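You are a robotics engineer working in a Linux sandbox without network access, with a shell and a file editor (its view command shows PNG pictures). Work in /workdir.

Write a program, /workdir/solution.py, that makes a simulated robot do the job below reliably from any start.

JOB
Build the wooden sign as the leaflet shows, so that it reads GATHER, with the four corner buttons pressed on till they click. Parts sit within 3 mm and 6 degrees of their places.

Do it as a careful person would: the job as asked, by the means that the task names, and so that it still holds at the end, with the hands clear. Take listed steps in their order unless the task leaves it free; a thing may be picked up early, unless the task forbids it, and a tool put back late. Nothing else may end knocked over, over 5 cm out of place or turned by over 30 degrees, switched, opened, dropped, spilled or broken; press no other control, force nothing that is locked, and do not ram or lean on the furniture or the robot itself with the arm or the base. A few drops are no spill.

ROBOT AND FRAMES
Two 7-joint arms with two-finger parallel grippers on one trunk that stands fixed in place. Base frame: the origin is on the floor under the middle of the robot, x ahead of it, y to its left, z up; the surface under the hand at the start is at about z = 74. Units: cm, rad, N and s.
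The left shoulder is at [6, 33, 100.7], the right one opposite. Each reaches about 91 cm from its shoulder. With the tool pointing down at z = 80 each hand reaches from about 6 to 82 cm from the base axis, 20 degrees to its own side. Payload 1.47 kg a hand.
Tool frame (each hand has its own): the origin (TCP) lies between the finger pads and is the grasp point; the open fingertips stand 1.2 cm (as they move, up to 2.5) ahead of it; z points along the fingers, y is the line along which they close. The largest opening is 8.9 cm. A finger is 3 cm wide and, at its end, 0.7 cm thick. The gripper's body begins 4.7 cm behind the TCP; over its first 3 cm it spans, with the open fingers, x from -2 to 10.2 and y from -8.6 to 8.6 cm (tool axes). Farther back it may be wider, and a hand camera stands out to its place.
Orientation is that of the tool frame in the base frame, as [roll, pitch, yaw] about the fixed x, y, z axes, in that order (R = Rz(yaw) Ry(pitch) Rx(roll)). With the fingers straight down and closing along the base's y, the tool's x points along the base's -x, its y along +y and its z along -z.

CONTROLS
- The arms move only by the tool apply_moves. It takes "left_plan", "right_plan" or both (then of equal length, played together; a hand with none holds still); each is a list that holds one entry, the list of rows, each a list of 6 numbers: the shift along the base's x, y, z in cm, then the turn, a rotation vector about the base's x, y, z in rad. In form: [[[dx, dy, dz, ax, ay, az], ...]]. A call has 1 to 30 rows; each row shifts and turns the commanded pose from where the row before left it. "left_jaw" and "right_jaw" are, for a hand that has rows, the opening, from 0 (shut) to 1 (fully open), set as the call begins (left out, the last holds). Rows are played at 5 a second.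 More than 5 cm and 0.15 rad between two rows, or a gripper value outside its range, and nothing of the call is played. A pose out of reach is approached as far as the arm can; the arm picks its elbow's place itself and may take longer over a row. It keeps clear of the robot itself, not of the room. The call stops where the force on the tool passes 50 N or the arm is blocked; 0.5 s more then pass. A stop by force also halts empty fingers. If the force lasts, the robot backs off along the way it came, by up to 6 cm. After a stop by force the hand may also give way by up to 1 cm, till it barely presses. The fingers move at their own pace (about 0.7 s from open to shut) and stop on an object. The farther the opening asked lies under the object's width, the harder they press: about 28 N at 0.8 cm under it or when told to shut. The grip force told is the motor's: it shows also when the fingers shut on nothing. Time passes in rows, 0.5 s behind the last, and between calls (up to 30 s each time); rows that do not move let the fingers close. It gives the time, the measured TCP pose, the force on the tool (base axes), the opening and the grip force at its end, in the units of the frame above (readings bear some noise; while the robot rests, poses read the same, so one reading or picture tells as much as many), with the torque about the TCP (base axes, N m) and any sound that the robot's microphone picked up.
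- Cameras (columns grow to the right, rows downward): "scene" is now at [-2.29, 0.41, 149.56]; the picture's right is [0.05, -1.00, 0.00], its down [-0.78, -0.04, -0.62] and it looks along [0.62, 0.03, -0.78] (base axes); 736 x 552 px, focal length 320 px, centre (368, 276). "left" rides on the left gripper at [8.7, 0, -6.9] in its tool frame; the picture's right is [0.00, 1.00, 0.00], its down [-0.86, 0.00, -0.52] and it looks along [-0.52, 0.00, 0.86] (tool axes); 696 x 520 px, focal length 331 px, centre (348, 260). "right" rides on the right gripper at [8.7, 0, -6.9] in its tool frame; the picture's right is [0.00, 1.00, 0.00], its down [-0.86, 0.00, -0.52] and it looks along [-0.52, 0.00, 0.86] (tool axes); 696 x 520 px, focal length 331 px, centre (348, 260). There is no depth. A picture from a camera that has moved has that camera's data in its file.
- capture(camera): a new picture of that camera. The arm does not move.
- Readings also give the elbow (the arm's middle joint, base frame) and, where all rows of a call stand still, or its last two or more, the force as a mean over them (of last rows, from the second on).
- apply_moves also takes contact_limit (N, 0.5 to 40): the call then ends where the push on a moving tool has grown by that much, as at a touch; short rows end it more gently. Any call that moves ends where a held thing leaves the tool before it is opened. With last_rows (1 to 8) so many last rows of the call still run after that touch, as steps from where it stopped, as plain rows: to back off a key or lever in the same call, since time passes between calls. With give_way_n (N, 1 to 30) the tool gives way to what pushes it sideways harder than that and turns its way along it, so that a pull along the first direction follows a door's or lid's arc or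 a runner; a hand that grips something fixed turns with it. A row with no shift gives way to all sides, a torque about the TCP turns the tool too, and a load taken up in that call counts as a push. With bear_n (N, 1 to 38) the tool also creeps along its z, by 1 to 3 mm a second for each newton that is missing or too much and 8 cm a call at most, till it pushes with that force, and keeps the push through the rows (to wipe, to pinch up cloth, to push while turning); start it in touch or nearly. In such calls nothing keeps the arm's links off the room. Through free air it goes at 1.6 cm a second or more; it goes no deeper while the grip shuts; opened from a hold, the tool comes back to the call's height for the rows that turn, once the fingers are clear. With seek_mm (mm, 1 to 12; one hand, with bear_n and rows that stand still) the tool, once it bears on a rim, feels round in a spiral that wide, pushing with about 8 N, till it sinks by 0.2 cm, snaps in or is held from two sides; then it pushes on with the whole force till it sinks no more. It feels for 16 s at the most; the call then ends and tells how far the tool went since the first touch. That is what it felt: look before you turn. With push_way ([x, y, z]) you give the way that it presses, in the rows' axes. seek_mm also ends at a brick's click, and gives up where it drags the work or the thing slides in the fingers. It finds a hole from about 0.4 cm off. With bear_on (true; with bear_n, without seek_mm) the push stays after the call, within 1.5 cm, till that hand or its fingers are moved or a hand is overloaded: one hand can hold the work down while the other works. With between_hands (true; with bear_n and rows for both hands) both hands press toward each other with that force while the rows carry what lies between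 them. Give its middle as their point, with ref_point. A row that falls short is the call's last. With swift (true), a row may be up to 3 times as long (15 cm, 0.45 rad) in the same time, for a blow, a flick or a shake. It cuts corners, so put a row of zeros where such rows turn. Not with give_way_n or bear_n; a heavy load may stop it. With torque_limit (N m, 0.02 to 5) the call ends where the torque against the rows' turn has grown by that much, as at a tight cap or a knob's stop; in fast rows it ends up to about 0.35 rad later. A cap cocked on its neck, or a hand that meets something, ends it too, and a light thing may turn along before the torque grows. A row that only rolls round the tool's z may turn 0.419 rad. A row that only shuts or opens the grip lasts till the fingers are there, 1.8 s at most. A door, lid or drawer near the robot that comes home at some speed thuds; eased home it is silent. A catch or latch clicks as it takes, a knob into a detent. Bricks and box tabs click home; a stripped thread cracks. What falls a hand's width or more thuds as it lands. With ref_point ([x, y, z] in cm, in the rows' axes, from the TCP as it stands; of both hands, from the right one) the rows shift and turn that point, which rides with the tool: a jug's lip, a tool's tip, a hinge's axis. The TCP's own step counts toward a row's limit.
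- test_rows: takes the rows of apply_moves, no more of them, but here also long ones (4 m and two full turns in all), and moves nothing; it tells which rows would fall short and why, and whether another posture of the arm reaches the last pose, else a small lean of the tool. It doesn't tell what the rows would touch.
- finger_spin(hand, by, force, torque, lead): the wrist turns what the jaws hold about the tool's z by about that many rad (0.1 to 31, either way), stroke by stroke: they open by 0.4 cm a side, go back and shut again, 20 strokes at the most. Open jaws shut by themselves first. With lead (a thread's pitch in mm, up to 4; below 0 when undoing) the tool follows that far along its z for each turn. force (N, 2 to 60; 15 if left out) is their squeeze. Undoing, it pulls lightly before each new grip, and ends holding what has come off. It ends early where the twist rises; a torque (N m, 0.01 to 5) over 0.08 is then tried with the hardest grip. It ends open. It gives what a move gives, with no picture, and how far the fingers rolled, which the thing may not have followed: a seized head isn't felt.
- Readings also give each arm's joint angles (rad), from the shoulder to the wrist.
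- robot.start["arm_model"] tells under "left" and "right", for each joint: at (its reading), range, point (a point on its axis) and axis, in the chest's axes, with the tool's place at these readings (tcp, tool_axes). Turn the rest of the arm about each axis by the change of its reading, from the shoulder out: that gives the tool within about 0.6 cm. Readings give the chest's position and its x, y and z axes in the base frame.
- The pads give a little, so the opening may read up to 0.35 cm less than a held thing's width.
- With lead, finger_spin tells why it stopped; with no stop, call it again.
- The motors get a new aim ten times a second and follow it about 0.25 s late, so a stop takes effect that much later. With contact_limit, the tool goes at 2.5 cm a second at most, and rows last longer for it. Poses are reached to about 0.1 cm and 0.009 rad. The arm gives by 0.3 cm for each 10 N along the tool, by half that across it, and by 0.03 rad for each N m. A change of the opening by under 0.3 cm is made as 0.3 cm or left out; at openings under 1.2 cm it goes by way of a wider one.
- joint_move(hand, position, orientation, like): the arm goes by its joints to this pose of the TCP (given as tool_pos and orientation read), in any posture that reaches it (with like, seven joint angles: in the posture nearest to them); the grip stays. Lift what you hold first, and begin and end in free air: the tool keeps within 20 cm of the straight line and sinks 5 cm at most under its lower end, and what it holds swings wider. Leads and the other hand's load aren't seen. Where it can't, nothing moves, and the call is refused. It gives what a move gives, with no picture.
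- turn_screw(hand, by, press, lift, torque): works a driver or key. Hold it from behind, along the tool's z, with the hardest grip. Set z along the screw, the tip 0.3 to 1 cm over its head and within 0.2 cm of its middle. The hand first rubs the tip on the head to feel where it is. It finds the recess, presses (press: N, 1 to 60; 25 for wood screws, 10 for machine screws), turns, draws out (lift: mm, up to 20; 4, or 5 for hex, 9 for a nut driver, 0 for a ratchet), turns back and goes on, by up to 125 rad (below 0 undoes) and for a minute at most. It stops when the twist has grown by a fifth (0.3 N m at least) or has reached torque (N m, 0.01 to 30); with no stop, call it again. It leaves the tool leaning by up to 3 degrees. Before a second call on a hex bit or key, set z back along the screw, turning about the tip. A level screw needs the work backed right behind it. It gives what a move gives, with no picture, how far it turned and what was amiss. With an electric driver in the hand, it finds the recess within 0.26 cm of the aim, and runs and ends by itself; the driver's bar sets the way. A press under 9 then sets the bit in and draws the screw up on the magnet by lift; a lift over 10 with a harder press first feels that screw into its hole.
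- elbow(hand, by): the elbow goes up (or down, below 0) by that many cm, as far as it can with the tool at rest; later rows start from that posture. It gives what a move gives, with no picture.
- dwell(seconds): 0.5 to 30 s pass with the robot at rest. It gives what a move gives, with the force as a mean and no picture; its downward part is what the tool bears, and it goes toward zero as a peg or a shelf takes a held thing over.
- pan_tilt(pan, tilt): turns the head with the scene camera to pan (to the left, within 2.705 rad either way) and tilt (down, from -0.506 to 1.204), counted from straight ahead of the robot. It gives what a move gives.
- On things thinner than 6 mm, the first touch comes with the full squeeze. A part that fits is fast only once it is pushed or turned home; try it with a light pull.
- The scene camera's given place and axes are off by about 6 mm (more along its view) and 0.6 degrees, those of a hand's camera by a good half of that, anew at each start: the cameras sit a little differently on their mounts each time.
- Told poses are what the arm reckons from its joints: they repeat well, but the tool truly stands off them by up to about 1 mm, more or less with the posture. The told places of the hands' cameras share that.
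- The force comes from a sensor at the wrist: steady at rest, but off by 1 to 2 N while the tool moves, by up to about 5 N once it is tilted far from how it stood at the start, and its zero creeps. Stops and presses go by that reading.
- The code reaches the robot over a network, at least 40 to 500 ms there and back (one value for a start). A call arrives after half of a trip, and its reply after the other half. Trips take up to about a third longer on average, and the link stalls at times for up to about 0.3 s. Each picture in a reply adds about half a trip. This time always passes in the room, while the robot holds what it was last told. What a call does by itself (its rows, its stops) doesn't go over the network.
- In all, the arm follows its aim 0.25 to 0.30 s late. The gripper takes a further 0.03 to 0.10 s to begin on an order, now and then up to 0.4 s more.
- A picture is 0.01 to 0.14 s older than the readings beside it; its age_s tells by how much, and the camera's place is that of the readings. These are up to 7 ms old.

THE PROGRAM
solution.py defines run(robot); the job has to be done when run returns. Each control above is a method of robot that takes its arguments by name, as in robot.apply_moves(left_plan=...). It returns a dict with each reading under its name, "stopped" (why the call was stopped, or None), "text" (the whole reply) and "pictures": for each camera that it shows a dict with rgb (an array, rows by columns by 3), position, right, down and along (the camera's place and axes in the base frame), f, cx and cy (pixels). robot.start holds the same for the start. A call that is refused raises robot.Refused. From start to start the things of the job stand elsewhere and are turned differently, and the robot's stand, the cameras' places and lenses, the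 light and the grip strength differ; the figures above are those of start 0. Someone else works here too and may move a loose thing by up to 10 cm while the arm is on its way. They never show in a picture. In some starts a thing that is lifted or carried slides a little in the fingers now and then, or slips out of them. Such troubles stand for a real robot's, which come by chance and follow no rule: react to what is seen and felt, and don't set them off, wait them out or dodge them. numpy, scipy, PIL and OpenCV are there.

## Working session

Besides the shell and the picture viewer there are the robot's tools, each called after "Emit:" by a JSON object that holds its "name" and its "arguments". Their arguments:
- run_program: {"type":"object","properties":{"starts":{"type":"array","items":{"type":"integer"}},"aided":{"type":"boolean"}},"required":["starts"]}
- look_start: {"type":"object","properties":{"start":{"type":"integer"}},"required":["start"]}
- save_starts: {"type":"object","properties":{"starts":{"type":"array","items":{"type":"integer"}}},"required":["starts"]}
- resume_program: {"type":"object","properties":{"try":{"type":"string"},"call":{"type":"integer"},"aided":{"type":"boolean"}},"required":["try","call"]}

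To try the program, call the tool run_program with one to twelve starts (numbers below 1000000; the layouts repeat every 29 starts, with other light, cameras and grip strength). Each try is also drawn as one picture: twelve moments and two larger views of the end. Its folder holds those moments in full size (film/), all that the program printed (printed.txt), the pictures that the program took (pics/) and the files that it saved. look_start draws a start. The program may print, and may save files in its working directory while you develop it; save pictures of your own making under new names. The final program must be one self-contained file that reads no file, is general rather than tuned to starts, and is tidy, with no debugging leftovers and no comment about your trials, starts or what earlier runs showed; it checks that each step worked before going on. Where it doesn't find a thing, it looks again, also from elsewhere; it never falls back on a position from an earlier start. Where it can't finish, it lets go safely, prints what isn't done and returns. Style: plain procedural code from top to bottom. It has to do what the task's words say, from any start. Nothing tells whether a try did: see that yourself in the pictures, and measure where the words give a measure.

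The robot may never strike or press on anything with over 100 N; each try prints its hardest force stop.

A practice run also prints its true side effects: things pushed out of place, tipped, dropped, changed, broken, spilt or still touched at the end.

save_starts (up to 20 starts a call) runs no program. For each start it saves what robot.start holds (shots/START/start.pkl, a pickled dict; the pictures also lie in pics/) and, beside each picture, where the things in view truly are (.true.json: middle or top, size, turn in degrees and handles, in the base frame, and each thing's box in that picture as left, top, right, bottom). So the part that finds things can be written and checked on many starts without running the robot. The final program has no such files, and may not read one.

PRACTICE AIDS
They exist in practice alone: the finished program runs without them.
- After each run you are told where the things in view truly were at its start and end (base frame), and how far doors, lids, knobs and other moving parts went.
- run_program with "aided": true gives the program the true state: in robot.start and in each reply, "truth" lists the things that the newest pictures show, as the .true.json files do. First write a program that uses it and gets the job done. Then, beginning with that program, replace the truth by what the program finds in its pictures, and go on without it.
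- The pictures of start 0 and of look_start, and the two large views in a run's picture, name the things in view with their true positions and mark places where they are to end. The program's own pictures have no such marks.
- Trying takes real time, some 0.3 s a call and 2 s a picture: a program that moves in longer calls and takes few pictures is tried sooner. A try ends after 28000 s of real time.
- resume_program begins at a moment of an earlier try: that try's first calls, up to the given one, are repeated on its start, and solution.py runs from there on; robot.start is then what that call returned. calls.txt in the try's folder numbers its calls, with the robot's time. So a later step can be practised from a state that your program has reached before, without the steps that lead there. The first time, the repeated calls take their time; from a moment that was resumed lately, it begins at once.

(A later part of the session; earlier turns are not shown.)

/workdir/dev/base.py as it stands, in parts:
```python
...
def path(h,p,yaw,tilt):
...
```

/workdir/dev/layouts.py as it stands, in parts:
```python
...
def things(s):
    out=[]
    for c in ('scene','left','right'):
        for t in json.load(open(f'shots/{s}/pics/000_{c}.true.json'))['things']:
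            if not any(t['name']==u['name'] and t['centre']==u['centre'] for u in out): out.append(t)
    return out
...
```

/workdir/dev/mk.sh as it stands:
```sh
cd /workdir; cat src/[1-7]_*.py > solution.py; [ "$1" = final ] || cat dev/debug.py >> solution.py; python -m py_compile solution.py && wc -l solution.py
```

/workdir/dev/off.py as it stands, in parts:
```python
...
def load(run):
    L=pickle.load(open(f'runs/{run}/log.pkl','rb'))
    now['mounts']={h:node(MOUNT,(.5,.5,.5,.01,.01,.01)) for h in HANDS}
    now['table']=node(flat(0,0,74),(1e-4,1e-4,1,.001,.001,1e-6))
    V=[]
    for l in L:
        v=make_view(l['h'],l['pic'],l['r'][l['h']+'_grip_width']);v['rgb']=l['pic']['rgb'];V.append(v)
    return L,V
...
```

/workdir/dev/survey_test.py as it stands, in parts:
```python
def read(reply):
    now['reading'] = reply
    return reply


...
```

```bash
cd /workdir && cat src/3_see.py; sh dev/mk.sh final; python -m pyflakes solution.py 2>&1 | head; grep -n -i -E "debug|trial|start [0-9]|open\(|pickle|truth|import " solution.py; awk 'length>120' solution.py | wc -l; python - <<'E'
import ast,re
s=open('/workdir/solution.py').read(); t=ast.parse(s)
names=[n.name for n in t.body if isinstance(n,ast.FunctionDef)]+[x.id for n in t.body if isinstance(n,ast.Assign) for tt in n.targets for x in ast.walk(tt) if isinstance(x,ast.Name)]
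print('unused',[n for n in names if len(re.findall(r'\b%s\b'%n,s))<2], len(names))
E
```

```text
# ---------------------------------------------------------------- pictures and edge fits

def told_camera(picture):
    axes = np.c_[picture['right'], picture['down'], picture['along']]
    return frame(picture['position'], turn_of(axes))


def tint_of(red, green, blue):
    """The tint that goes with these logarithms of the three colours."""
    return np.stack([red - green, blue - green, np.maximum(np.maximum(red, green), blue)], -1)


def make_view(hand, picture, opening):
    """A picture, as a node for the tool's pose with the images that the searches need."""
    image = cv2.GaussianBlur(picture['rgb'].astype(np.float32), (0, 0), 0.7)
    gx, gy = cv2.Scharr(image, -1, 1, 0) / 32, cv2.Scharr(image, -1, 0, 1) / 32
    level = cv2.GaussianBlur(image.mean(2), (0, 0), 2) + 30
    slopes = np.dstack([(gx * gx).sum(2), (gx * gy).sum(2), (gy * gy).sum(2), level])
    xx, xy, yy, _ = cv2.split(cv2.GaussianBlur(slopes, (0, 0), 1.2))
    grain = np.dstack([xx - yy, 2 * xy]) / (xx + yy + (0.04 * level) ** 2)[..., None]
    tint = tint_of(*cv2.split(np.log(image + 4)))
    at = told_camera(picture) @ inv(now['mounts'][hand]['home'])
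    return node(at, ARM, hand=hand, focal=picture['f'], opening=opening,
                centre=np.array([picture['cx'], picture['cy']], float),
                slopes=np.float16(slopes), grain=np.float16(grain), tint=np.float16(tint))


def camera(view):
    return pose(view) @ pose(now['mounts'][view['hand']])


def project(view, points):
    seen = apply(inv(camera(view)), points)
    return seen[..., :2] / np.maximum(seen[..., 2:], 1e-3) * view['focal'] + view['centre']


def sample(image, pixels):
    """The image's values at these places, zero outside it."""
    places = pixels.reshape(-1, 2).clip(-9, 9999) - 0.5
    low = places.min(0, initial=9999).clip(0, np.subtract(image.shape[1::-1], 1)).astype(int)
    high = np.maximum(places.max(0, initial=0).astype(int), low) + 2
    window = image[low[1]:high[1], low[0]:high[0]].astype(np.float32, copy=False)
    padded = np.pad(np.float32(places - low), ((0, 1024 - len(places) % 1024), (0, 0))).reshape(-1, 1024, 2)
    values = cv2.remap(window, padded, None, cv2.INTER_LINEAR)
    return values.reshape(padded.size // 2, -1)[:len(places)].reshape(pixels.shape[:-1] + image.shape[2:])


def hand_boxes(opening):
    """Fingers, knuckles and body of a gripper in its tool frame."""
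    tip, half = fingertip(opening), opening / 2
    boxes = [box(3.8, 6.5, -14, -4.7)]
    for s in (-1, 1):
        boxes += [box(1.55, 0.4, tip - 1.2, tip, 0, s * (half + 0.4)),
                  box(1.6, 0.7, tip - 4.5, tip - 1, 0, s * (half + 0.7)),
                  box(1.9, 1.4, -4.7, tip - 3.6, 0, s * (half + 1.4)),
                  box(1.2, 2.8, -4.7, tip - 5.2, 0, s * (half + 2.8))]
    return np.array(boxes)


def fingertip(opening):
    """How far the fingertips stand ahead of the TCP."""
    return np.sqrt(5.5 ** 2 - (opening / 2 - 0.87) ** 2) - 3


def hidden(eye, points, solids):
    """Which points lie behind one of the solids, each a pose with its boxes."""
    behind = np.zeros(len(points), bool)
    for T, boxes in solids:
        local = apply(inv(T), points)
        ray = apply(inv(T), eye) - local + 1e-9
        for low, high in boxes:
            one, two = (low + 0.03 - local) / ray, (high - 0.03 - local) / ray
            enter, leave = np.minimum(one, two).max(1), np.maximum(one, two).min(1)
            behind |= (leave > np.maximum(enter, 0.004)) & (enter < 1)
    return behind


def solids_but(part, view):
    """What may hide this part: the parts that stand near it or high, and the grippers."""
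    solids = [(pose(view), hand_boxes(view['opening']))]
    for other in parts:
        if other is part or other['state'] == 'lost':
            continue
        if other['state'] == 'held' and other['parent'] is not view:
            solids.append((pose(other['parent']), hand_boxes(other['parent']['opening'])))
        if other['state'] != 'loose' or part['state'] != 'loose' or other['kind'] == 'backer':
            solids.append((pose(other), SHAPES[other['kind']]['boxes'][:5]))
    if part['state'] == 'held' and part['parent'] is not view:
        solids.append((pose(part['parent']), hand_boxes(part['parent']['opening'])))
    return solids


def showing(view, part):
    """The edge samples that this view should show of the part, with their pixels and normals."""
    form, T, eye = SHAPES[part['kind']], pose(part), camera(view)[:3, 3]
    edges = form['edges']
    ray = apply(inv(T), eye) - edges[:, :3]
    ray /= norm(ray, axis=1)[:, None]
    one, two = (edges[:, 6:9] * ray).sum(1) > 0, (edges[:, 9:12] * ray).sum(1) > 0
    edges = edges[((one ^ two) | one & two & (edges[:, 12] > 0)) & (abs((edges[:, 3:6] * ray).sum(1)) < 0.97)]
    pixels = project(view, apply(T, edges[:, :3]))
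    edges = edges[(abs(pixels - view['centre']) < view['centre'] - 6).all(1)]
    if len(edges):
        edges = edges[~hidden(eye, apply(T, edges[:, :3]), solids_but(part, view) + [(T, form['boxes'])])]
    points = apply(T, edges[:, :3])
    pixels = project(view, points)
    along = project(view, points + 0.01 * edges[:, 3:6] @ T[:3, :3].T) - pixels
    return points, pixels, np.c_[-along[:, 1], along[:, 0]] / norm(along, axis=1)[:, None]


def measure(view, part, reach):
    """For each edge sample: its point, how many pixels off the picture's edge lies, how clear
    that edge is, and how the sample's pixel goes along the normal as its point moves."""
    points, pixels, normals = showing(view, part)
    steps = np.arange(-reach - 1, reach + 1.01, 0.5)
    xx, xy, yy, level = np.moveaxis(sample(view['slopes'], pixels[:, None] + steps[:, None] * normals[:, None]), 2, 0)
    a, b = normals[:, :1], normals[:, 1:]
    across = np.maximum(xx * a * a + 2 * xy * a * b + yy * b * b, 0)
    slope = np.sqrt(across)
    clear = np.clip((slope / (level + 1e-6) - 0.015) / 0.05, 0, 1) * (across > 0.7 * (xx + yy))
    peak = np.zeros(slope.shape)
    peak[:, 2:-2] = (slope[:, 2:-2] >= slope[:, 1:-3]) & (slope[:, 2:-2] > slope[:, 3:-1])
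    merit = peak * clear * slope / (slope + 0.05 * level + 1e-6) * np.exp(-0.5 * (steps / reach) ** 2)
    each, best = np.arange(len(points)), merit.argmax(1).clip(2, len(steps) - 3)
    before, top, after = slope[each, best - 2], slope[each, best], slope[each, best + 2]
    off = steps[best] + np.clip((after - before) / np.maximum(4 * top - 2 * before - 2 * after, 1e-6), -0.5, 0.5)
    C = camera(view)
    seen = apply(inv(C), points)
    rate = np.c_[normals, -(normals * seen[:, :2]).sum(1) / seen[:, 2]] * view['focal'] / seen[:, 2:]
    return points, off, (peak * clear)[each, best], rate @ C[:3, :3].T


def leverage(T, points, rates):
    """How the samples' pixels go as they are twisted in frame T."""
    local = rates @ T[:3, :3]
    return np.c_[local, np.cross(apply(inv(T), points), local)]


def fit(views, things, free, reaches=(4, 2.5, 1.5, 1.5)):
    """Shifts the free nodes till the things' edges lie on those in the views."""
    column = {id(n): 6 * i for i, n in enumerate(free)}
    stiffness = np.concatenate([n['slack'] for n in free]) ** -2.0
    for reach in reaches:
        batches = []
        for view in views:
            for part in things:
                points, off, weight, rates = measure(view, part, reach)
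                links, link = [(view, -1, pose(view)), (now['mounts'][view['hand']], -1, camera(view))], part
                while link is not None:
                    links.append((link, 1, pose(link)))
                    link = link['parent']
                levers = {}
                for link, sign, T in links:
                    if id(link) in column:
                        levers[column[id(link)]] = levers.get(column[id(link)], 0) + sign * leverage(T, points, rates)
                if levers and len(points):
                    index = np.concatenate([np.arange(c, c + 6) for c in levers])
                    batches.append((index, np.hstack(list(levers.values())), off, weight))
        shifts = np.concatenate([n['shift'] for n in free])
        step = np.zeros(len(shifts))
        for _ in range(5):
            normal, pull = np.diag(stiffness), -stiffness * shifts
            for index, J, off, weight in batches:
                weighted = J.T * (weight / (1 + ((off - J @ step[index]) / (0.35 * reach)) ** 2))
                normal[np.ix_(index, index)] += weighted @ J
                pull[index] += weighted @ off
            step = np.linalg.solve(normal, pull)
        for n, change in zip(free, step.reshape(-1, 6)):
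            n['shift'] = n['shift'] + change


def members(part):
    """The part with all that is fitted on it."""
    return [part] + [other for other in parts if other['state'] == 'placed' and other['parent'] is part]


def agreement(views, part, lengthwise=True):
    """The share of the part's edges that the views bear out, for the worse of its x and y, or its y alone."""
    found, total = np.zeros(2), np.full(2, 2.0)
    for view in views:
        for member in members(part):
            blur = 2 if member['kind'] == 'button' else 1
            _, off, weight, rates = measure(view, member, 1 + blur)
            share = (rates @ pose(part)[:3, :2] / norm(rates, axis=1)[:, None]) ** 2
            found += ((weight > 0.1) & (abs(off) < blur)) @ share
            total += share.sum(0)
    return (found / total)[0 if lengthwise else 1:].min()


def best_pose(views, part, bases, shifts):
    """Of the poses `base @ twist(shift)`, the one whose edges run most like the views' grain."""
    moves = np.array([twist(shift) for shift in shifts])
    scores = np.zeros((len(bases), len(moves)))
    for score, T in zip(scores, bases):
        rehang(part, None, T, LYING)
        count = 20
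        for view in views:
            points, _, normals = map(np.vstack, zip(*[showing(view, member) for member in members(part)]))
            thin = 1 + len(points) // 400
            local, (a, b) = apply(inv(T), points[::thin]), normals[::thin].T
            moved = apply(T, local @ moves[:, :3, :3].transpose(0, 2, 1) + moves[:, None, :3, 3])
            score += (sample(view['grain'], project(view, moved)) * np.c_[a * a - b * b, 2 * a * b]).sum((1, 2))
            count += len(local)
        score /= count
    base, move = np.unravel_index(scores.argmax(), scores.shape)
    return bases[base] @ moves[move]


def lattice(*axes):
    return np.stack(np.meshgrid(*axes, indexing='ij'), -1).reshape(-1, len(axes))


1804 solution.py
python3.13: No module named pyflakes
8:import re
10:import cv2
11:import numpy as np
12:from numpy.linalg import inv, norm
13:from scipy.spatial.transform import Rotation
0
unused [] 190
```

Emit:
{"name": "run_program", "arguments": {"starts": [316,317,318,319,320,321,322]}}

```text
start 316: the program ran to its end; ended at 2183 s after 1109 calls; force stops 0; side effects: none; picture: runs/033_start316/film.png
truly, at the start (base frame, cm): sign backer middle [69.8, -3.3, 76.2], turned -94.0 degrees; teal slat middle [58.3, 19.1, 74.5], turned 1.0 degrees; long frame rail middle [43.8, -6.3, 74.8], turned -97.0 degrees; short frame rail middle [71.0, -38.9, 74.8], turned 117.0 degrees; teal slat middle [69.8, 37.4, 74.5], turned 6.0 degrees; long frame rail middle [50.3, -5.3, 74.8], turned -92.0 degrees; short frame rail middle [73.6, -27.0, 74.8], turned -107.0 degrees; red letter middle [69.0, -51.5, 74.8], turned -168.0 degrees; orange letter middle [55.2, -26.4, 74.8], turned 128.0 degrees; yellow letter middle [53.1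, -45.2, 74.8], turned 28.0 degrees; green letter middle [50.5, -34.6, 74.8], turned -11.0 degrees; blue letter middle [54.7, -56.6, 74.8], turned -176.0 degrees; purple letter middle [46.0, -28.1, 74.8], turned 93.0 degrees; white slat middle [57.0, 28.6, 74.8], turned 3.0 degrees; gold corner button middle [46.1, -55.3, 74.8], turned 144.0 degrees; gold corner button middle [58.5, -32.9, 74.8], turned 101.0 degrees
truly, at the end (base frame, cm): sign backer middle [57.1, -4.0, 76.2], turned -91.0 degrees; teal slat middle [52.0, -4.0, 75.4], turned -91.0 degrees; long frame rail middle [63.6, -4.1, 76.7], turned 89.0 degrees; short frame rail middle [56.9, -19.0, 76.7], turned 89.0 degrees; teal slat middle [62.1, -4.1, 75.4], turned 89.0 degrees; long frame rail middle [50.5, -4.0, 76.7], turned -91.0 degrees; short frame rail middle [57.2, 10.9, 76.7], turned -91.0 degrees; red letter middle [57.1, 7.4, 76.7], turned -90.0 degrees; orange letter middle [57.1, 2.8, 76.7], turned -90.0 degrees; yellow letter middle [57.1, -1.8, 76.7], turned -90.0 degrees; green letter middle [57.1, -6.4, 76.7], turned -90.0 degrees; blue letter middle [57.0, -11.0, 76.7], turned -90.0 degrees; purple letter middle [56.9, -15.6, 76.7], turned -90.0 degrees; white slat middle [57.0, -4.1, 75.7], turned -90.0 degrees; gold corner button middle [50.4, -19.0, 78.4], turned -72.0 degrees; gold corner button middle [63.7, 10.9, 78.4], turned 159.0 degrees
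The sign is built and reads GATHER.

start 317: the program ran to its end; ended at 1463 s after 886 calls; force stops 0; side effects: none; picture: runs/033_start317/film.png
truly, at the start (base frame, cm): sign backer middle [71.0, 6.6, 76.2], turned -93.0 degrees; teal slat middle [64.9, 28.5, 74.5], turned 176.0 degrees; long frame rail middle [48.3, 7.1, 74.8], turned -85.0 degrees; short frame rail middle [82.6, -2.5, 74.8], turned 177.0 degrees; teal slat middle [70.1, 54.4, 74.5], turned -156.0 degrees; long frame rail middle [54.8, 5.5, 74.8], turned -86.0 degrees; short frame rail middle [92.7, -32.1, 74.8], turned -163.0 degrees; red letter middle [62.7, -33.1, 74.8], turned -27.0 degrees; orange letter middle [54.8, -15.2, 74.8], turned 124.0 degrees; yellow letter middle [73.9, -34.9, 74.8], turned 114.0 degrees; green letter middle [63.8, -41.0, 74.8], turned 103.0 degrees; blue letter middle [78.8, -27.2, 74.8], turned -73.0 degrees; purple letter middle [54.8, -34.0, 74.8], turned -90.0 degrees; white slat middle [70.2, 40.5, 74.8], turned -177.0 degrees; gold corner button middle [48.7, -35.4, 74.8], turned 169.0 degrees; gold corner button middle [47.5, -40.7, 74.8], turned -134.0 degrees
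truly, at the end (base frame, cm): sign backer middle [55.4, -8.3, 76.2], turned -89.0 degrees; teal slat middle [60.4, -8.1, 75.4], turned 91.0 degrees; long frame rail middle [48.8, -8.4, 76.7], turned -89.0 degrees; short frame rail middle [55.1, 6.7, 76.7], turned 91.0 degrees; teal slat middle [50.4, -8.3, 75.4], turned -89.0 degrees; long frame rail middle [61.9, -8.1, 76.7], turned -89.0 degrees; short frame rail middle [55.6, -23.2, 76.7], turned -89.0 degrees; red letter middle [55.2, 3.2, 76.7], turned -89.0 degrees; orange letter middle [55.3, -1.4, 76.7], turned -89.0 degrees; yellow letter middle [55.3, -5.9, 76.7], turned -89.0 degrees; green letter middle [55.5, -10.5, 76.7], turned -89.0 degrees; blue letter middle [55.6, -15.2, 76.7], turned -89.0 degrees; purple letter middle [55.6, -19.7, 76.7], turned -89.0 degrees; white slat middle [55.4, -8.3, 75.7], turned -89.0 degrees; gold corner button middle [49.1, -23.4, 78.4], turned 122.0 degrees; gold corner button middle [48.6, 6.6, 78.4], turned -137.0 degrees
The sign is built and reads GATHER.

start 318: the program ran to its end; ended at 1418 s after 815 calls; force stops 0; side effects: none; picture: runs/033_start318/film.png
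truly, at the start (base frame, cm): sign backer middle [68.8, 1.2, 76.2], turned -87.0 degrees; teal slat middle [62.0, 24.0, 74.5], turned 6.0 degrees; long frame rail middle [52.7, 1.5, 74.8], turned -91.0 degrees; short frame rail middle [70.1, -20.5, 74.8], turned -84.0 degrees; teal slat middle [69.6, 49.2, 74.5], turned 4.0 degrees; long frame rail middle [57.5, -0.9, 74.8], turned -92.0 degrees; short frame rail middle [72.0, -26.0, 74.8], turned -90.0 degrees; red letter middle [68.6, -47.5, 74.8], turned 9.0 degrees; orange letter middle [57.8, -26.4, 74.8], turned 42.0 degrees; yellow letter middle [88.1, -32.2, 74.8], turned -40.0 degrees; green letter middle [52.2, -36.6, 74.8], turned -101.0 degrees; blue letter middle [68.7, -33.2, 74.8], turned 75.0 degrees; purple letter middle [51.2, -44.7, 74.8], turned -50.0 degrees; white slat middle [76.3, 35.2, 74.8], turned 1.0 degrees; gold corner button middle [58.7, -35.8, 74.8], turned -76.0 degrees; gold corner button middle [69.3, -41.0, 74.8], turned 178.0 degrees
truly, at the end (base frame, cm): sign backer middle [54.2, -2.0, 76.2], turned -89.0 degrees; teal slat middle [59.3, -1.9, 75.4], turned 91.0 degrees; long frame rail middle [47.7, -2.0, 76.7], turned -89.0 degrees; short frame rail middle [54.4, -16.9, 76.7], turned -89.0 degrees; teal slat middle [49.2, -2.1, 75.4], turned -89.0 degrees; long frame rail middle [60.7, -1.9, 76.7], turned -89.0 degrees; short frame rail middle [54.1, 13.0, 76.7], turned -90.0 degrees; red letter middle [54.1, 9.5, 76.7], turned -89.0 degrees; orange letter middle [54.1, 5.0, 76.7], turned -89.0 degrees; yellow letter middle [54.2, 0.3, 76.7], turned -89.0 degrees; green letter middle [54.3, -4.2, 76.7], turned -89.0 degrees; blue letter middle [54.3, -8.8, 76.7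], turned -89.0 degrees; purple letter middle [54.4, -13.4, 76.7], turned -89.0 degrees; white slat middle [54.3, -1.9, 75.7], turned -89.0 degrees; gold corner button middle [60.5, 13.1, 78.4], turned -52.0 degrees; gold corner button middle [47.5, 13.0, 78.4], turned 174.0 degrees
The sign is built and reads GATHER.

start 319: the program ran to its end; ended at 1527 s after 842 calls; force stops 0; side effects: none; picture: runs/033_start319/film.png
truly, at the start (base frame, cm): sign backer middle [62.8, 1.8, 76.2], turned -90.0 degrees; teal slat middle [57.0, 23.8, 74.5], turned -2.0 degrees; long frame rail middle [45.5, 2.1, 74.8], turned -88.0 degrees; short frame rail middle [75.9, -10.7, 74.8], turned -177.0 degrees; teal slat middle [57.6, 42.1, 74.5], turned 3.0 degrees; long frame rail middle [51.2, -1.5, 74.8], turned -90.0 degrees; short frame rail middle [66.3, -26.9, 74.8], turned -92.0 degrees; red letter middle [50.6, -30.5, 74.8], turned -72.0 degrees; orange letter middle [44.7, -19.5, 74.8], turned -114.0 degrees; yellow letter middle [88.4, -38.4, 74.8], turned 109.0 degrees; green letter middle [67.2, -37.3, 74.8], turned -62.0 degrees; blue letter middle [60.2, -20.8, 74.8], turned -113.0 degrees; purple letter middle [50.2, -43.8, 74.8], turned -147.0 degrees; white slat middle [59.3, 34.4, 74.8], turned -1.0 degrees; gold corner button middle [84.3, -30.0, 74.8], turned 43.0 degrees; gold corner button middle [66.0, -20.1, 74.8], turned -5.0 degrees
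truly, at the end (base frame, cm): sign backer middle [57.3, 0.0, 76.2], turned -90.0 degrees; teal slat middle [62.3, 0.0, 75.4], turned 91.0 degrees; long frame rail middle [63.8, 0.0, 76.7], turned 90.0 degrees; short frame rail middle [57.4, -15.0, 76.7], turned 90.0 degrees; teal slat middle [52.3, -0.1, 75.4], turned -90.0 degrees; long frame rail middle [50.8, -0.1, 76.7], turned -90.0 degrees; short frame rail middle [57.2, 15.0, 76.7], turned -90.0 degrees; red letter middle [57.2, 11.5, 76.7], turned -89.0 degrees; orange letter middle [57.3, 6.9, 76.7], turned -89.0 degrees; yellow letter middle [57.3, 2.3, 76.7], turned -89.0 degrees; green letter middle [57.3, -2.2, 76.7], turned -90.0 degrees; blue letter middle [57.4, -6.9, 76.7], turned -89.0 degrees; purple letter middle [57.5, -11.4, 76.7], turned -90.0 degrees; white slat middle [57.3, 0.0, 75.7], turned -90.0 degrees; gold corner button middle [63.9, -15.0, 78.4], turned -15.0 degrees; gold corner button middle [50.7, 14.9, 78.4], turned -41.0 degrees
The sign is built and reads GATHER.

start 320: the program ran to its end; ended at 1177 s after 720 calls; force stops 0; side effects: none; picture: runs/033_start320/film.png
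truly, at the start (base frame, cm): sign backer middle [68.5, 1.2, 76.2], turned 115.0 degrees; teal slat middle [59.8, 23.6, 74.5], turned 0.0 degrees; long frame rail middle [45.4, 1.6, 74.8], turned -96.0 degrees; short frame rail middle [61.8, -21.0, 74.8], turned -83.0 degrees; teal slat middle [58.3, 44.4, 74.5], turned 8.0 degrees; long frame rail middle [51.8, 0.4, 74.8], turned -88.0 degrees; short frame rail middle [77.9, -26.3, 74.8], turned -129.0 degrees; red letter middle [54.2, -29.3, 74.8], turned -84.0 degrees; orange letter middle [49.3, -21.2, 74.8], turned -92.0 degrees; yellow letter middle [61.2, -39.3, 74.8], turned -84.0 degrees; green letter middle [46.3, -38.5, 74.8], turned -7.0 degrees; blue letter middle [47.4, -29.1, 74.8], turned -29.0 degrees; purple letter middle [64.9, -48.3, 74.8], turned 40.0 degrees; white slat middle [64.6, 33.1, 74.8], turned 4.0 degrees; gold corner button middle [60.5, -25.6, 74.8], turned -10.0 degrees; gold corner button middle [83.9, -41.4, 74.8], turned -115.0 degrees
truly, at the end (base frame, cm): sign backer middle [49.3, -0.1, 76.2], turned 90.0 degrees; teal slat middle [54.3, -0.1, 75.4], turned 90.0 degrees; long frame rail middle [55.8, -0.1, 76.7], turned -90.0 degrees; short frame rail middle [49.3, 14.9, 76.7], turned -90.0 degrees; teal slat middle [44.3, -0.1, 75.4], turned -90.0 degrees; long frame rail middle [42.8, -0.1, 76.7], turned -90.0 degrees; short frame rail middle [49.3, -15.1, 76.7], turned -90.0 degrees; red letter middle [49.3, 11.3, 76.7], turned -90.0 degrees; orange letter middle [49.3, 6.8, 76.7], turned -90.0 degrees; yellow letter middle [49.3, 2.2, 76.7], turned -90.0 degrees; green letter middle [49.3, -2.4, 76.7], turned -90.0 degrees; blue letter middle [49.3, -7.0,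 76.7], turned -90.0 degrees; purple letter middle [49.4, -11.6, 76.7], turned -90.0 degrees; white slat middle [49.3, -0.1, 75.7], turned -90.0 degrees; gold corner button middle [42.8, 14.9, 78.4], turned -4.0 degrees; gold corner button middle [55.8, -15.1, 78.4], turned -170.0 degrees
The sign is built and reads GATHER.

start 321: the program ran to its end; ended at 1204 s after 749 calls; force stops 0; side effects: none; picture: runs/033_start321/film.png
truly, at the start (base frame, cm): sign backer middle [67.6, -4.2, 76.2], turned -91.0 degrees; teal slat middle [63.8, 20.2, 74.5], turned 3.0 degrees; long frame rail middle [47.5, -1.9, 74.8], turned -89.0 degrees; short frame rail middle [69.7, -24.3, 74.8], turned -95.0 degrees; teal slat middle [57.0, 40.9, 74.5], turned -7.0 degrees; long frame rail middle [53.7, -2.5, 74.8], turned -86.0 degrees; short frame rail middle [83.6, -39.1, 74.8], turned 64.0 degrees; red letter middle [52.8, -55.1, 74.8], turned 34.0 degrees; orange letter middle [44.2, -24.7, 74.8], turned 153.0 degrees; yellow letter middle [60.1, -37.4, 74.8], turned -88.0 degrees; green letter middle [69.6, -35.0, 74.8], turned -176.0 degrees; blue letter middle [54.7, -25.4, 74.8], turned 2.0 degrees; purple letter middle [52.0, -31.9, 74.8], turned -78.0 degrees; white slat middle [60.2, 27.9, 74.8], turned 0.0 degrees; gold corner button middle [54.8, -41.3, 74.8], turned 83.0 degrees; gold corner button middle [49.1, -42.9, 74.8], turned -120.0 degrees
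truly, at the end (base frame, cm): sign backer middle [59.3, -1.9, 76.2], turned -90.0 degrees; teal slat middle [64.3, -1.9, 75.4], turned 90.0 degrees; long frame rail middle [65.8, -1.9, 76.7], turned 90.0 degrees; short frame rail middle [59.2, 13.1, 76.7], turned -90.0 degrees; teal slat middle [54.3, -1.9, 75.4], turned -90.0 degrees; long frame rail middle [52.8, -1.9, 76.7], turned -90.0 degrees; short frame rail middle [59.4, -16.9, 76.7], turned 90.0 degrees; red letter middle [59.3, 9.6, 76.7], turned -90.0 degrees; orange letter middle [59.3, 5.0, 76.7], turned -90.0 degrees; yellow letter middle [59.4, 0.4, 76.7], turned -90.0 degrees; green letter middle [59.3, -4.3, 76.7], turned -90.0 degrees; blue letter middle [59.4, -8.8, 76.7], turned -90.0 degrees; purple letter middle [59.5, -13.5, 76.7], turned -90.0 degrees; white slat middle [59.4, -2.0, 75.7], turned -90.0 degrees; gold corner button middle [52.7, 13.1, 78.4], turned 6.0 degrees; gold corner button middle [65.7, 13.1, 78.4], turned 12.0 degrees
The sign is built and reads GATHER.

start 322: the program ran to its end; ended at 1774 s after 943 calls; force stops 0; side effects: none; picture: runs/033_start322/film.png
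truly, at the start (base frame, cm): sign backer middle [67.2, 10.5, 76.2], turned 70.0 degrees; teal slat middle [57.0, 34.9, 74.5], turned -2.0 degrees; long frame rail middle [45.2, 13.2, 74.8], turned -87.0 degrees; short frame rail middle [73.6, -11.3, 74.8], turned -81.0 degrees; teal slat middle [66.0, 59.5, 74.5], turned -10.0 degrees; long frame rail middle [51.3, 10.9, 74.8], turned -89.0 degrees; short frame rail middle [59.9, -17.9, 74.8], turned 90.0 degrees; red letter middle [78.8, -25.2, 74.8], turned 23.0 degrees; orange letter middle [43.6, -8.0, 74.8], turned 71.0 degrees; yellow letter middle [75.7, -33.8, 74.8], turned 99.0 degrees; green letter middle [52.6, -32.7, 74.8], turned -66.0 degrees; blue letter middle [54.2, -11.5, 74.8], turned -81.0 degrees; purple letter middle [63.4, -26.7, 74.8], turned 19.0 degrees; white slat middle [65.0, 43.8, 74.8], turned -6.0 degrees; gold corner button middle [47.6, -15.2, 74.8], turned -144.0 degrees; gold corner button middle [55.9, -23.2, 74.8], turned 17.0 degrees
truly, at the end (base frame, cm): sign backer middle [59.1, -4.4, 76.2], turned 91.0 degrees; teal slat middle [54.1, -4.4, 75.4], turned -89.0 degrees; long frame rail middle [65.6, -4.2, 76.7], turned 91.0 degrees; short frame rail middle [58.9, 10.6, 76.7], turned -89.0 degrees; teal slat middle [64.1, -4.2, 75.4], turned 91.0 degrees; long frame rail middle [52.6, -4.4, 76.7], turned -89.0 degrees; short frame rail middle [59.3, -19.4, 76.7], turned -89.0 degrees; red letter middle [58.9, 7.1, 76.7], turned -89.0 degrees; orange letter middle [59.0, 2.5, 76.7], turned -89.0 degrees; yellow letter middle [59.1, -2.1, 76.7], turned -89.0 degrees; green letter middle [59.2, -6.6, 76.7], turned -89.0 degrees; blue letter middle [59.2, -11.2,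 76.7], turned -89.0 degrees; purple letter middle [59.3, -15.8, 76.7], turned -89.0 degrees; white slat middle [59.1, -4.4, 75.7], turned -89.0 degrees; gold corner button middle [65.4, 10.7, 78.4], turned -163.0 degrees; gold corner button middle [52.4, 10.5, 78.4], turned 27.0 degrees
The sign is built and reads GATHER.
```

View /workdir/runs/033_start320/film.png

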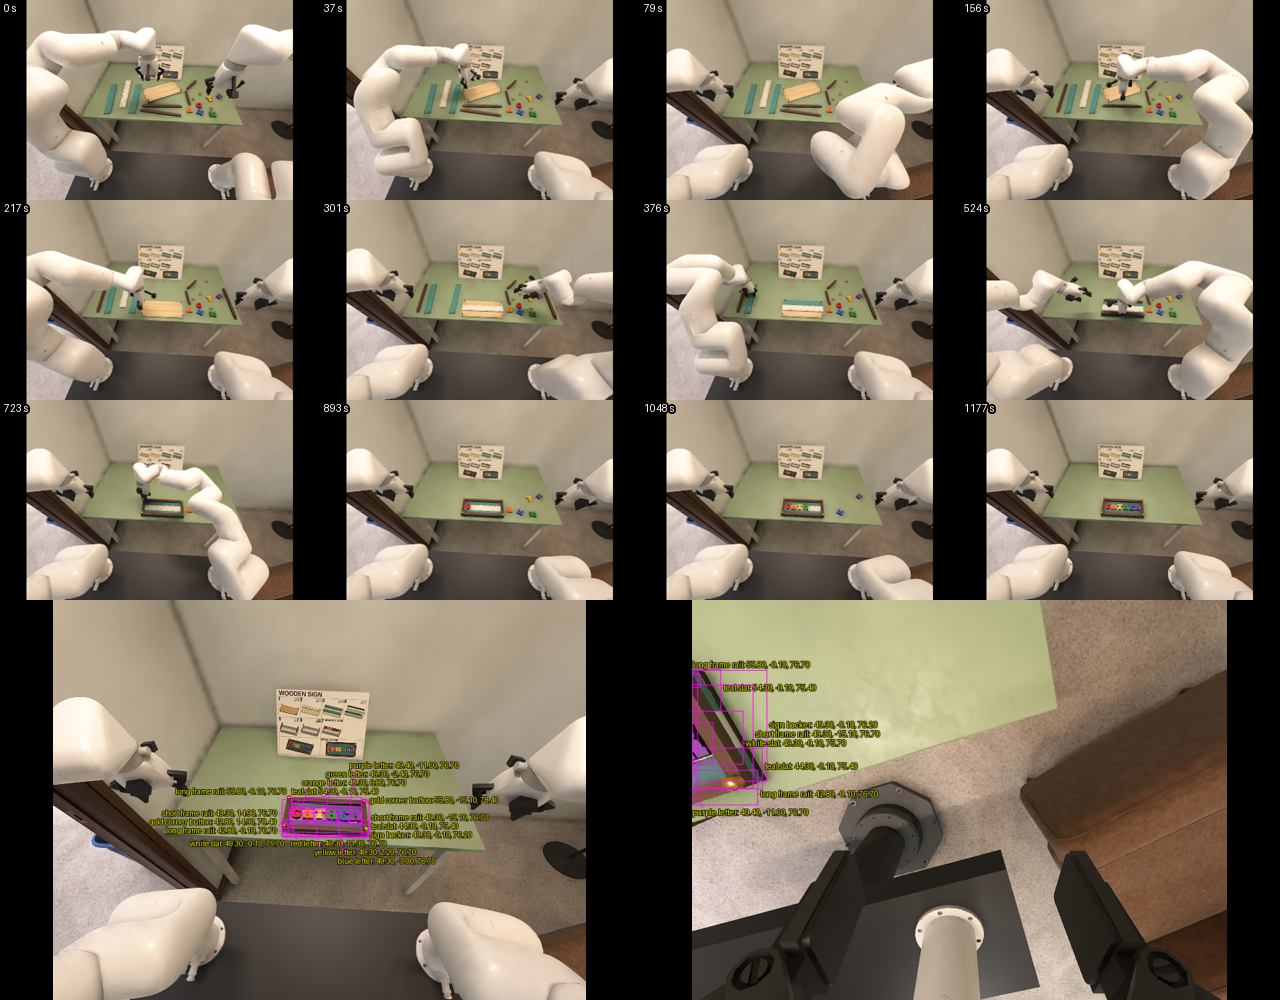

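```bash
cd /workdir; ls runs/033_start320 runs/033_start320/film; ls runs/033_start320/pics | tail -4; ls shots | head -50 | tr '\n' ' '; python - <<'E'
import json,glob
for s in (1,3,0):
    f=glob.glob(f'/workdir/shots/{s}/pics/*scene*.true.json')
    if f:
        d=json.load(open(f[0])); d=d if isinstance(d,list) else d.get('things',d)
        for t in d:
            if t['name'] in('sign backer','white slat','red letter'): print(s,t)
E
```

```text
runs/033_start320:
calls.txt
film
film.png
pics
printed.txt
solution.py

runs/033_start320/film:
00_0s.png
01_37s.png
02_79s.png
03_156s.png
04_217s.png
05_301s.png
06_376s.png
07_524s.png
08_723s.png
09_893s.png
10_1048s.png
11_1177s.png
767_right.json
767_right.png
769_right.json
769_right.png
0 1 10 103 106 107 108 109 11 110 111 112 113 114 115 116 117 118 119 12 120 121 122 123 124 125 126 127 128 129 13 130 131 132 133 134 135 136 137 138 139 14 140 141 142 143 144 145 146 147 1 {'name': 'sign backer', 'centre': [68.5, 1.2, 76.2], 'size': [32.0, 15.0, 4.4], 'yaw': 115.0, 'tilt': 0, 'foot_top_z': [74.0, 78.4], 'box': [331, 214, 436, 281]}
1 {'name': 'red letter', 'centre': [54.2, -29.3, 74.8], 'size': [4.2, 4.5, 1.6], 'yaw': -84.0, 'tilt': 0, 'foot_top_z': [74.0, 75.6], 'box': [476, 280, 493, 297]}
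1 {'name': 'white slat', 'centre': [64.6, 33.1, 74.8], 'size': [32.0, 4.9, 1.7], 'yaw': 4.0, 'tilt': 0, 'foot_top_z': [74.0, 75.7], 'box': [260, 218, 294, 295]}
3 {'name': 'sign backer', 'centre': [67.2, 10.5, 76.2], 'size': [32.0, 15.0, 4.4], 'yaw': 70.0, 'tilt': 0, 'foot_top_z': [74.0, 78.4], 'box': [307, 234, 414, 288]}
3 {'name': 'red letter', 'centre': [78.8, -25.2, 74.8], 'size': [4.2, 4.5, 1.6], 'yaw': 23.0, 'tilt': 0, 'foot_top_z': [74.0, 75.6]}
3 {'name': 'white slat', 'centre': [65.0, 43.8, 74.8], 'size': [32.0, 4.9, 1.7], 'yaw': -6.0, 'tilt': 0, 'foot_top_z': [74.0, 75.7], 'box': [230, 218, 283, 292]}
0 {'name': 'sign backer', 'centre': [62.8, 1.8, 76.2], 'size': [32.0, 15.0, 4.4], 'yaw': -90.0, 'tilt': 0, 'foot_top_z': [74.0, 78.4], 'box': [319, 240, 426, 284]}
0 {'name': 'red letter', 'centre': [50.6, -30.5, 74.8], 'size': [4.2, 4.5, 1.6], 'yaw': -72.0, 'tilt': 0, 'foot_top_z': [74.0, 75.6], 'box': [475, 289, 494, 306]}
0 {'name': 'white slat', 'centre': [59.3, 34.4, 74.8], 'size': [32.0, 4.9, 1.7], 'yaw': -1.0, 'tilt': 0, 'foot_top_z': [74.0, 75.7], 'box': [244, 230, 286, 312]}
```

```bash
cd /workdir && python - <<'E'
import sys; sys.path.insert(0,'dev')
from layouts import things
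print([(s,[t['yaw'] for t in things(s) if t['name']=='sign backer']) for s in range(29)])
E
python - <<'E'
import cv2,glob,json,numpy as np
def best(run,xy,yaw):
    out=[]
    for f in sorted(glob.glob(f'/workdir/runs/{run}/pics/*.json'),key=lambda f:int(f.split('/')[-1].split('_')[0]))[:19]:
        if 'scene' in f: continue
        d=json.load(open(f)); 
        if not out: print(list(d))
        out.append((f,d))
    res=[]
    for f,d in out:
        C=np.array(d['position']);R=np.array([d['right'],d['down'],d['along']])
        a=np.radians(yaw); ex=np.array([np.cos(a),np.sin(a),0]);ey=np.array([-np.sin(a),np.cos(a),0])
        u,v=np.meshgrid(np.arange(-18,18,.03),np.arange(9.5,-9.5,-.03))
        P=np.array([*xy,74.85])+u[...,None]*ex+v[...,None]*ey
        S=(P-C)@R.T; px=S[...,:2]/S[...,2:]*d['f']+(d['cx'],d['cy'])
        ok=((px>0)&(px<(696,520))).all(2).mean()
        im=cv2.remap(cv2.imread(f.replace('.json','.png')),px.astype(np.float32),None,cv2.INTER_CUBIC)
        res.append((ok/np.linalg.norm(C-(*xy,74))**.3,im))
    return max(res,key=lambda r:r[0])[1]
cv2.imwrite('/tmp/o.png',np.vstack([best('033_start320',(68.5,1.2),115),best('033_start319',(62.8,1.8),-90)]))
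E
```

```text
[(0, [-90.0]), (1, [115.0]), (2, [-91.0]), (3, [70.0]), (4, [-100.0]), (5, [-92.0]), (6, [-80.0]), (7, [-101.0]), (8, [-89.0]), (9, [-91.0]), (10, [-87.0]), (11, [-85.0]), (12, [-93.0]), (13, [-92.0]), (14, [-90.0]), (15, [-92.0]), (16, [-91.0]), (17, [-84.0]), (18, [-90.0]), (19, [-90.0]), (20, [-86.0]), (21, [-91.0]), (22, [-93.0]), (23, [-90.0]), (24, [-96.0]), (25, [-93.0]), (26, [-94.0]), (27, [-93.0]), (28, [-87.0])]
['position', 'right', 'down', 'along', 'f', 'cx', 'cy', 'age_s']
['position', 'right', 'down', 'along', 'f', 'cx', 'cy', 'age_s']
```

Emit:
{"name": "look_start", "arguments": {"start": 1}}

```text
t: 0.0
left_tool_pos: [38.43, 7.55, 107.22]
left_orientation: [-3.14, 0.0, 3.141]
left_wrist_force: [0.0, 0.0, 0.0]
left_torque: [0.0, 0.0, 0.0]
left_grip_width: 8.89
left_finger_force: 0.1
left_joint angles: [0.815, -0.229, -0.133, 1.979, -0.03, 1.389, -2.449]
left_elbow: [5.39, 34.61, 130.41]
right_tool_pos: [41.26, -20.98, 107.72]
right_orientation: [-3.141, 0.0, 3.14]
right_wrist_force: [0.0, 0.0, 0.0]
right_torque: [0.0, 0.0, 0.0]
right_grip_width: 8.89
right_finger_force: 0.0
right_joint angles: [1.384, -0.572, -0.787, 2.063, -0.394, 1.51, -2.431]
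right_elbow: [7.3, -46.21, 127.31]
chest position: [-0.01, -0.01, 100.7]
chest axes: [[1.0, -0.0004, 0.0], [0.0004, 1.0, 0.0], [0.0, 0.0, 1.0]]
head pan, tilt: [0.061, 0.894]
pictures: runs/034_start1/pics/000_scene.png, runs/034_start1/pics/000_right.png, runs/034_start1/pics/000_left.png
```

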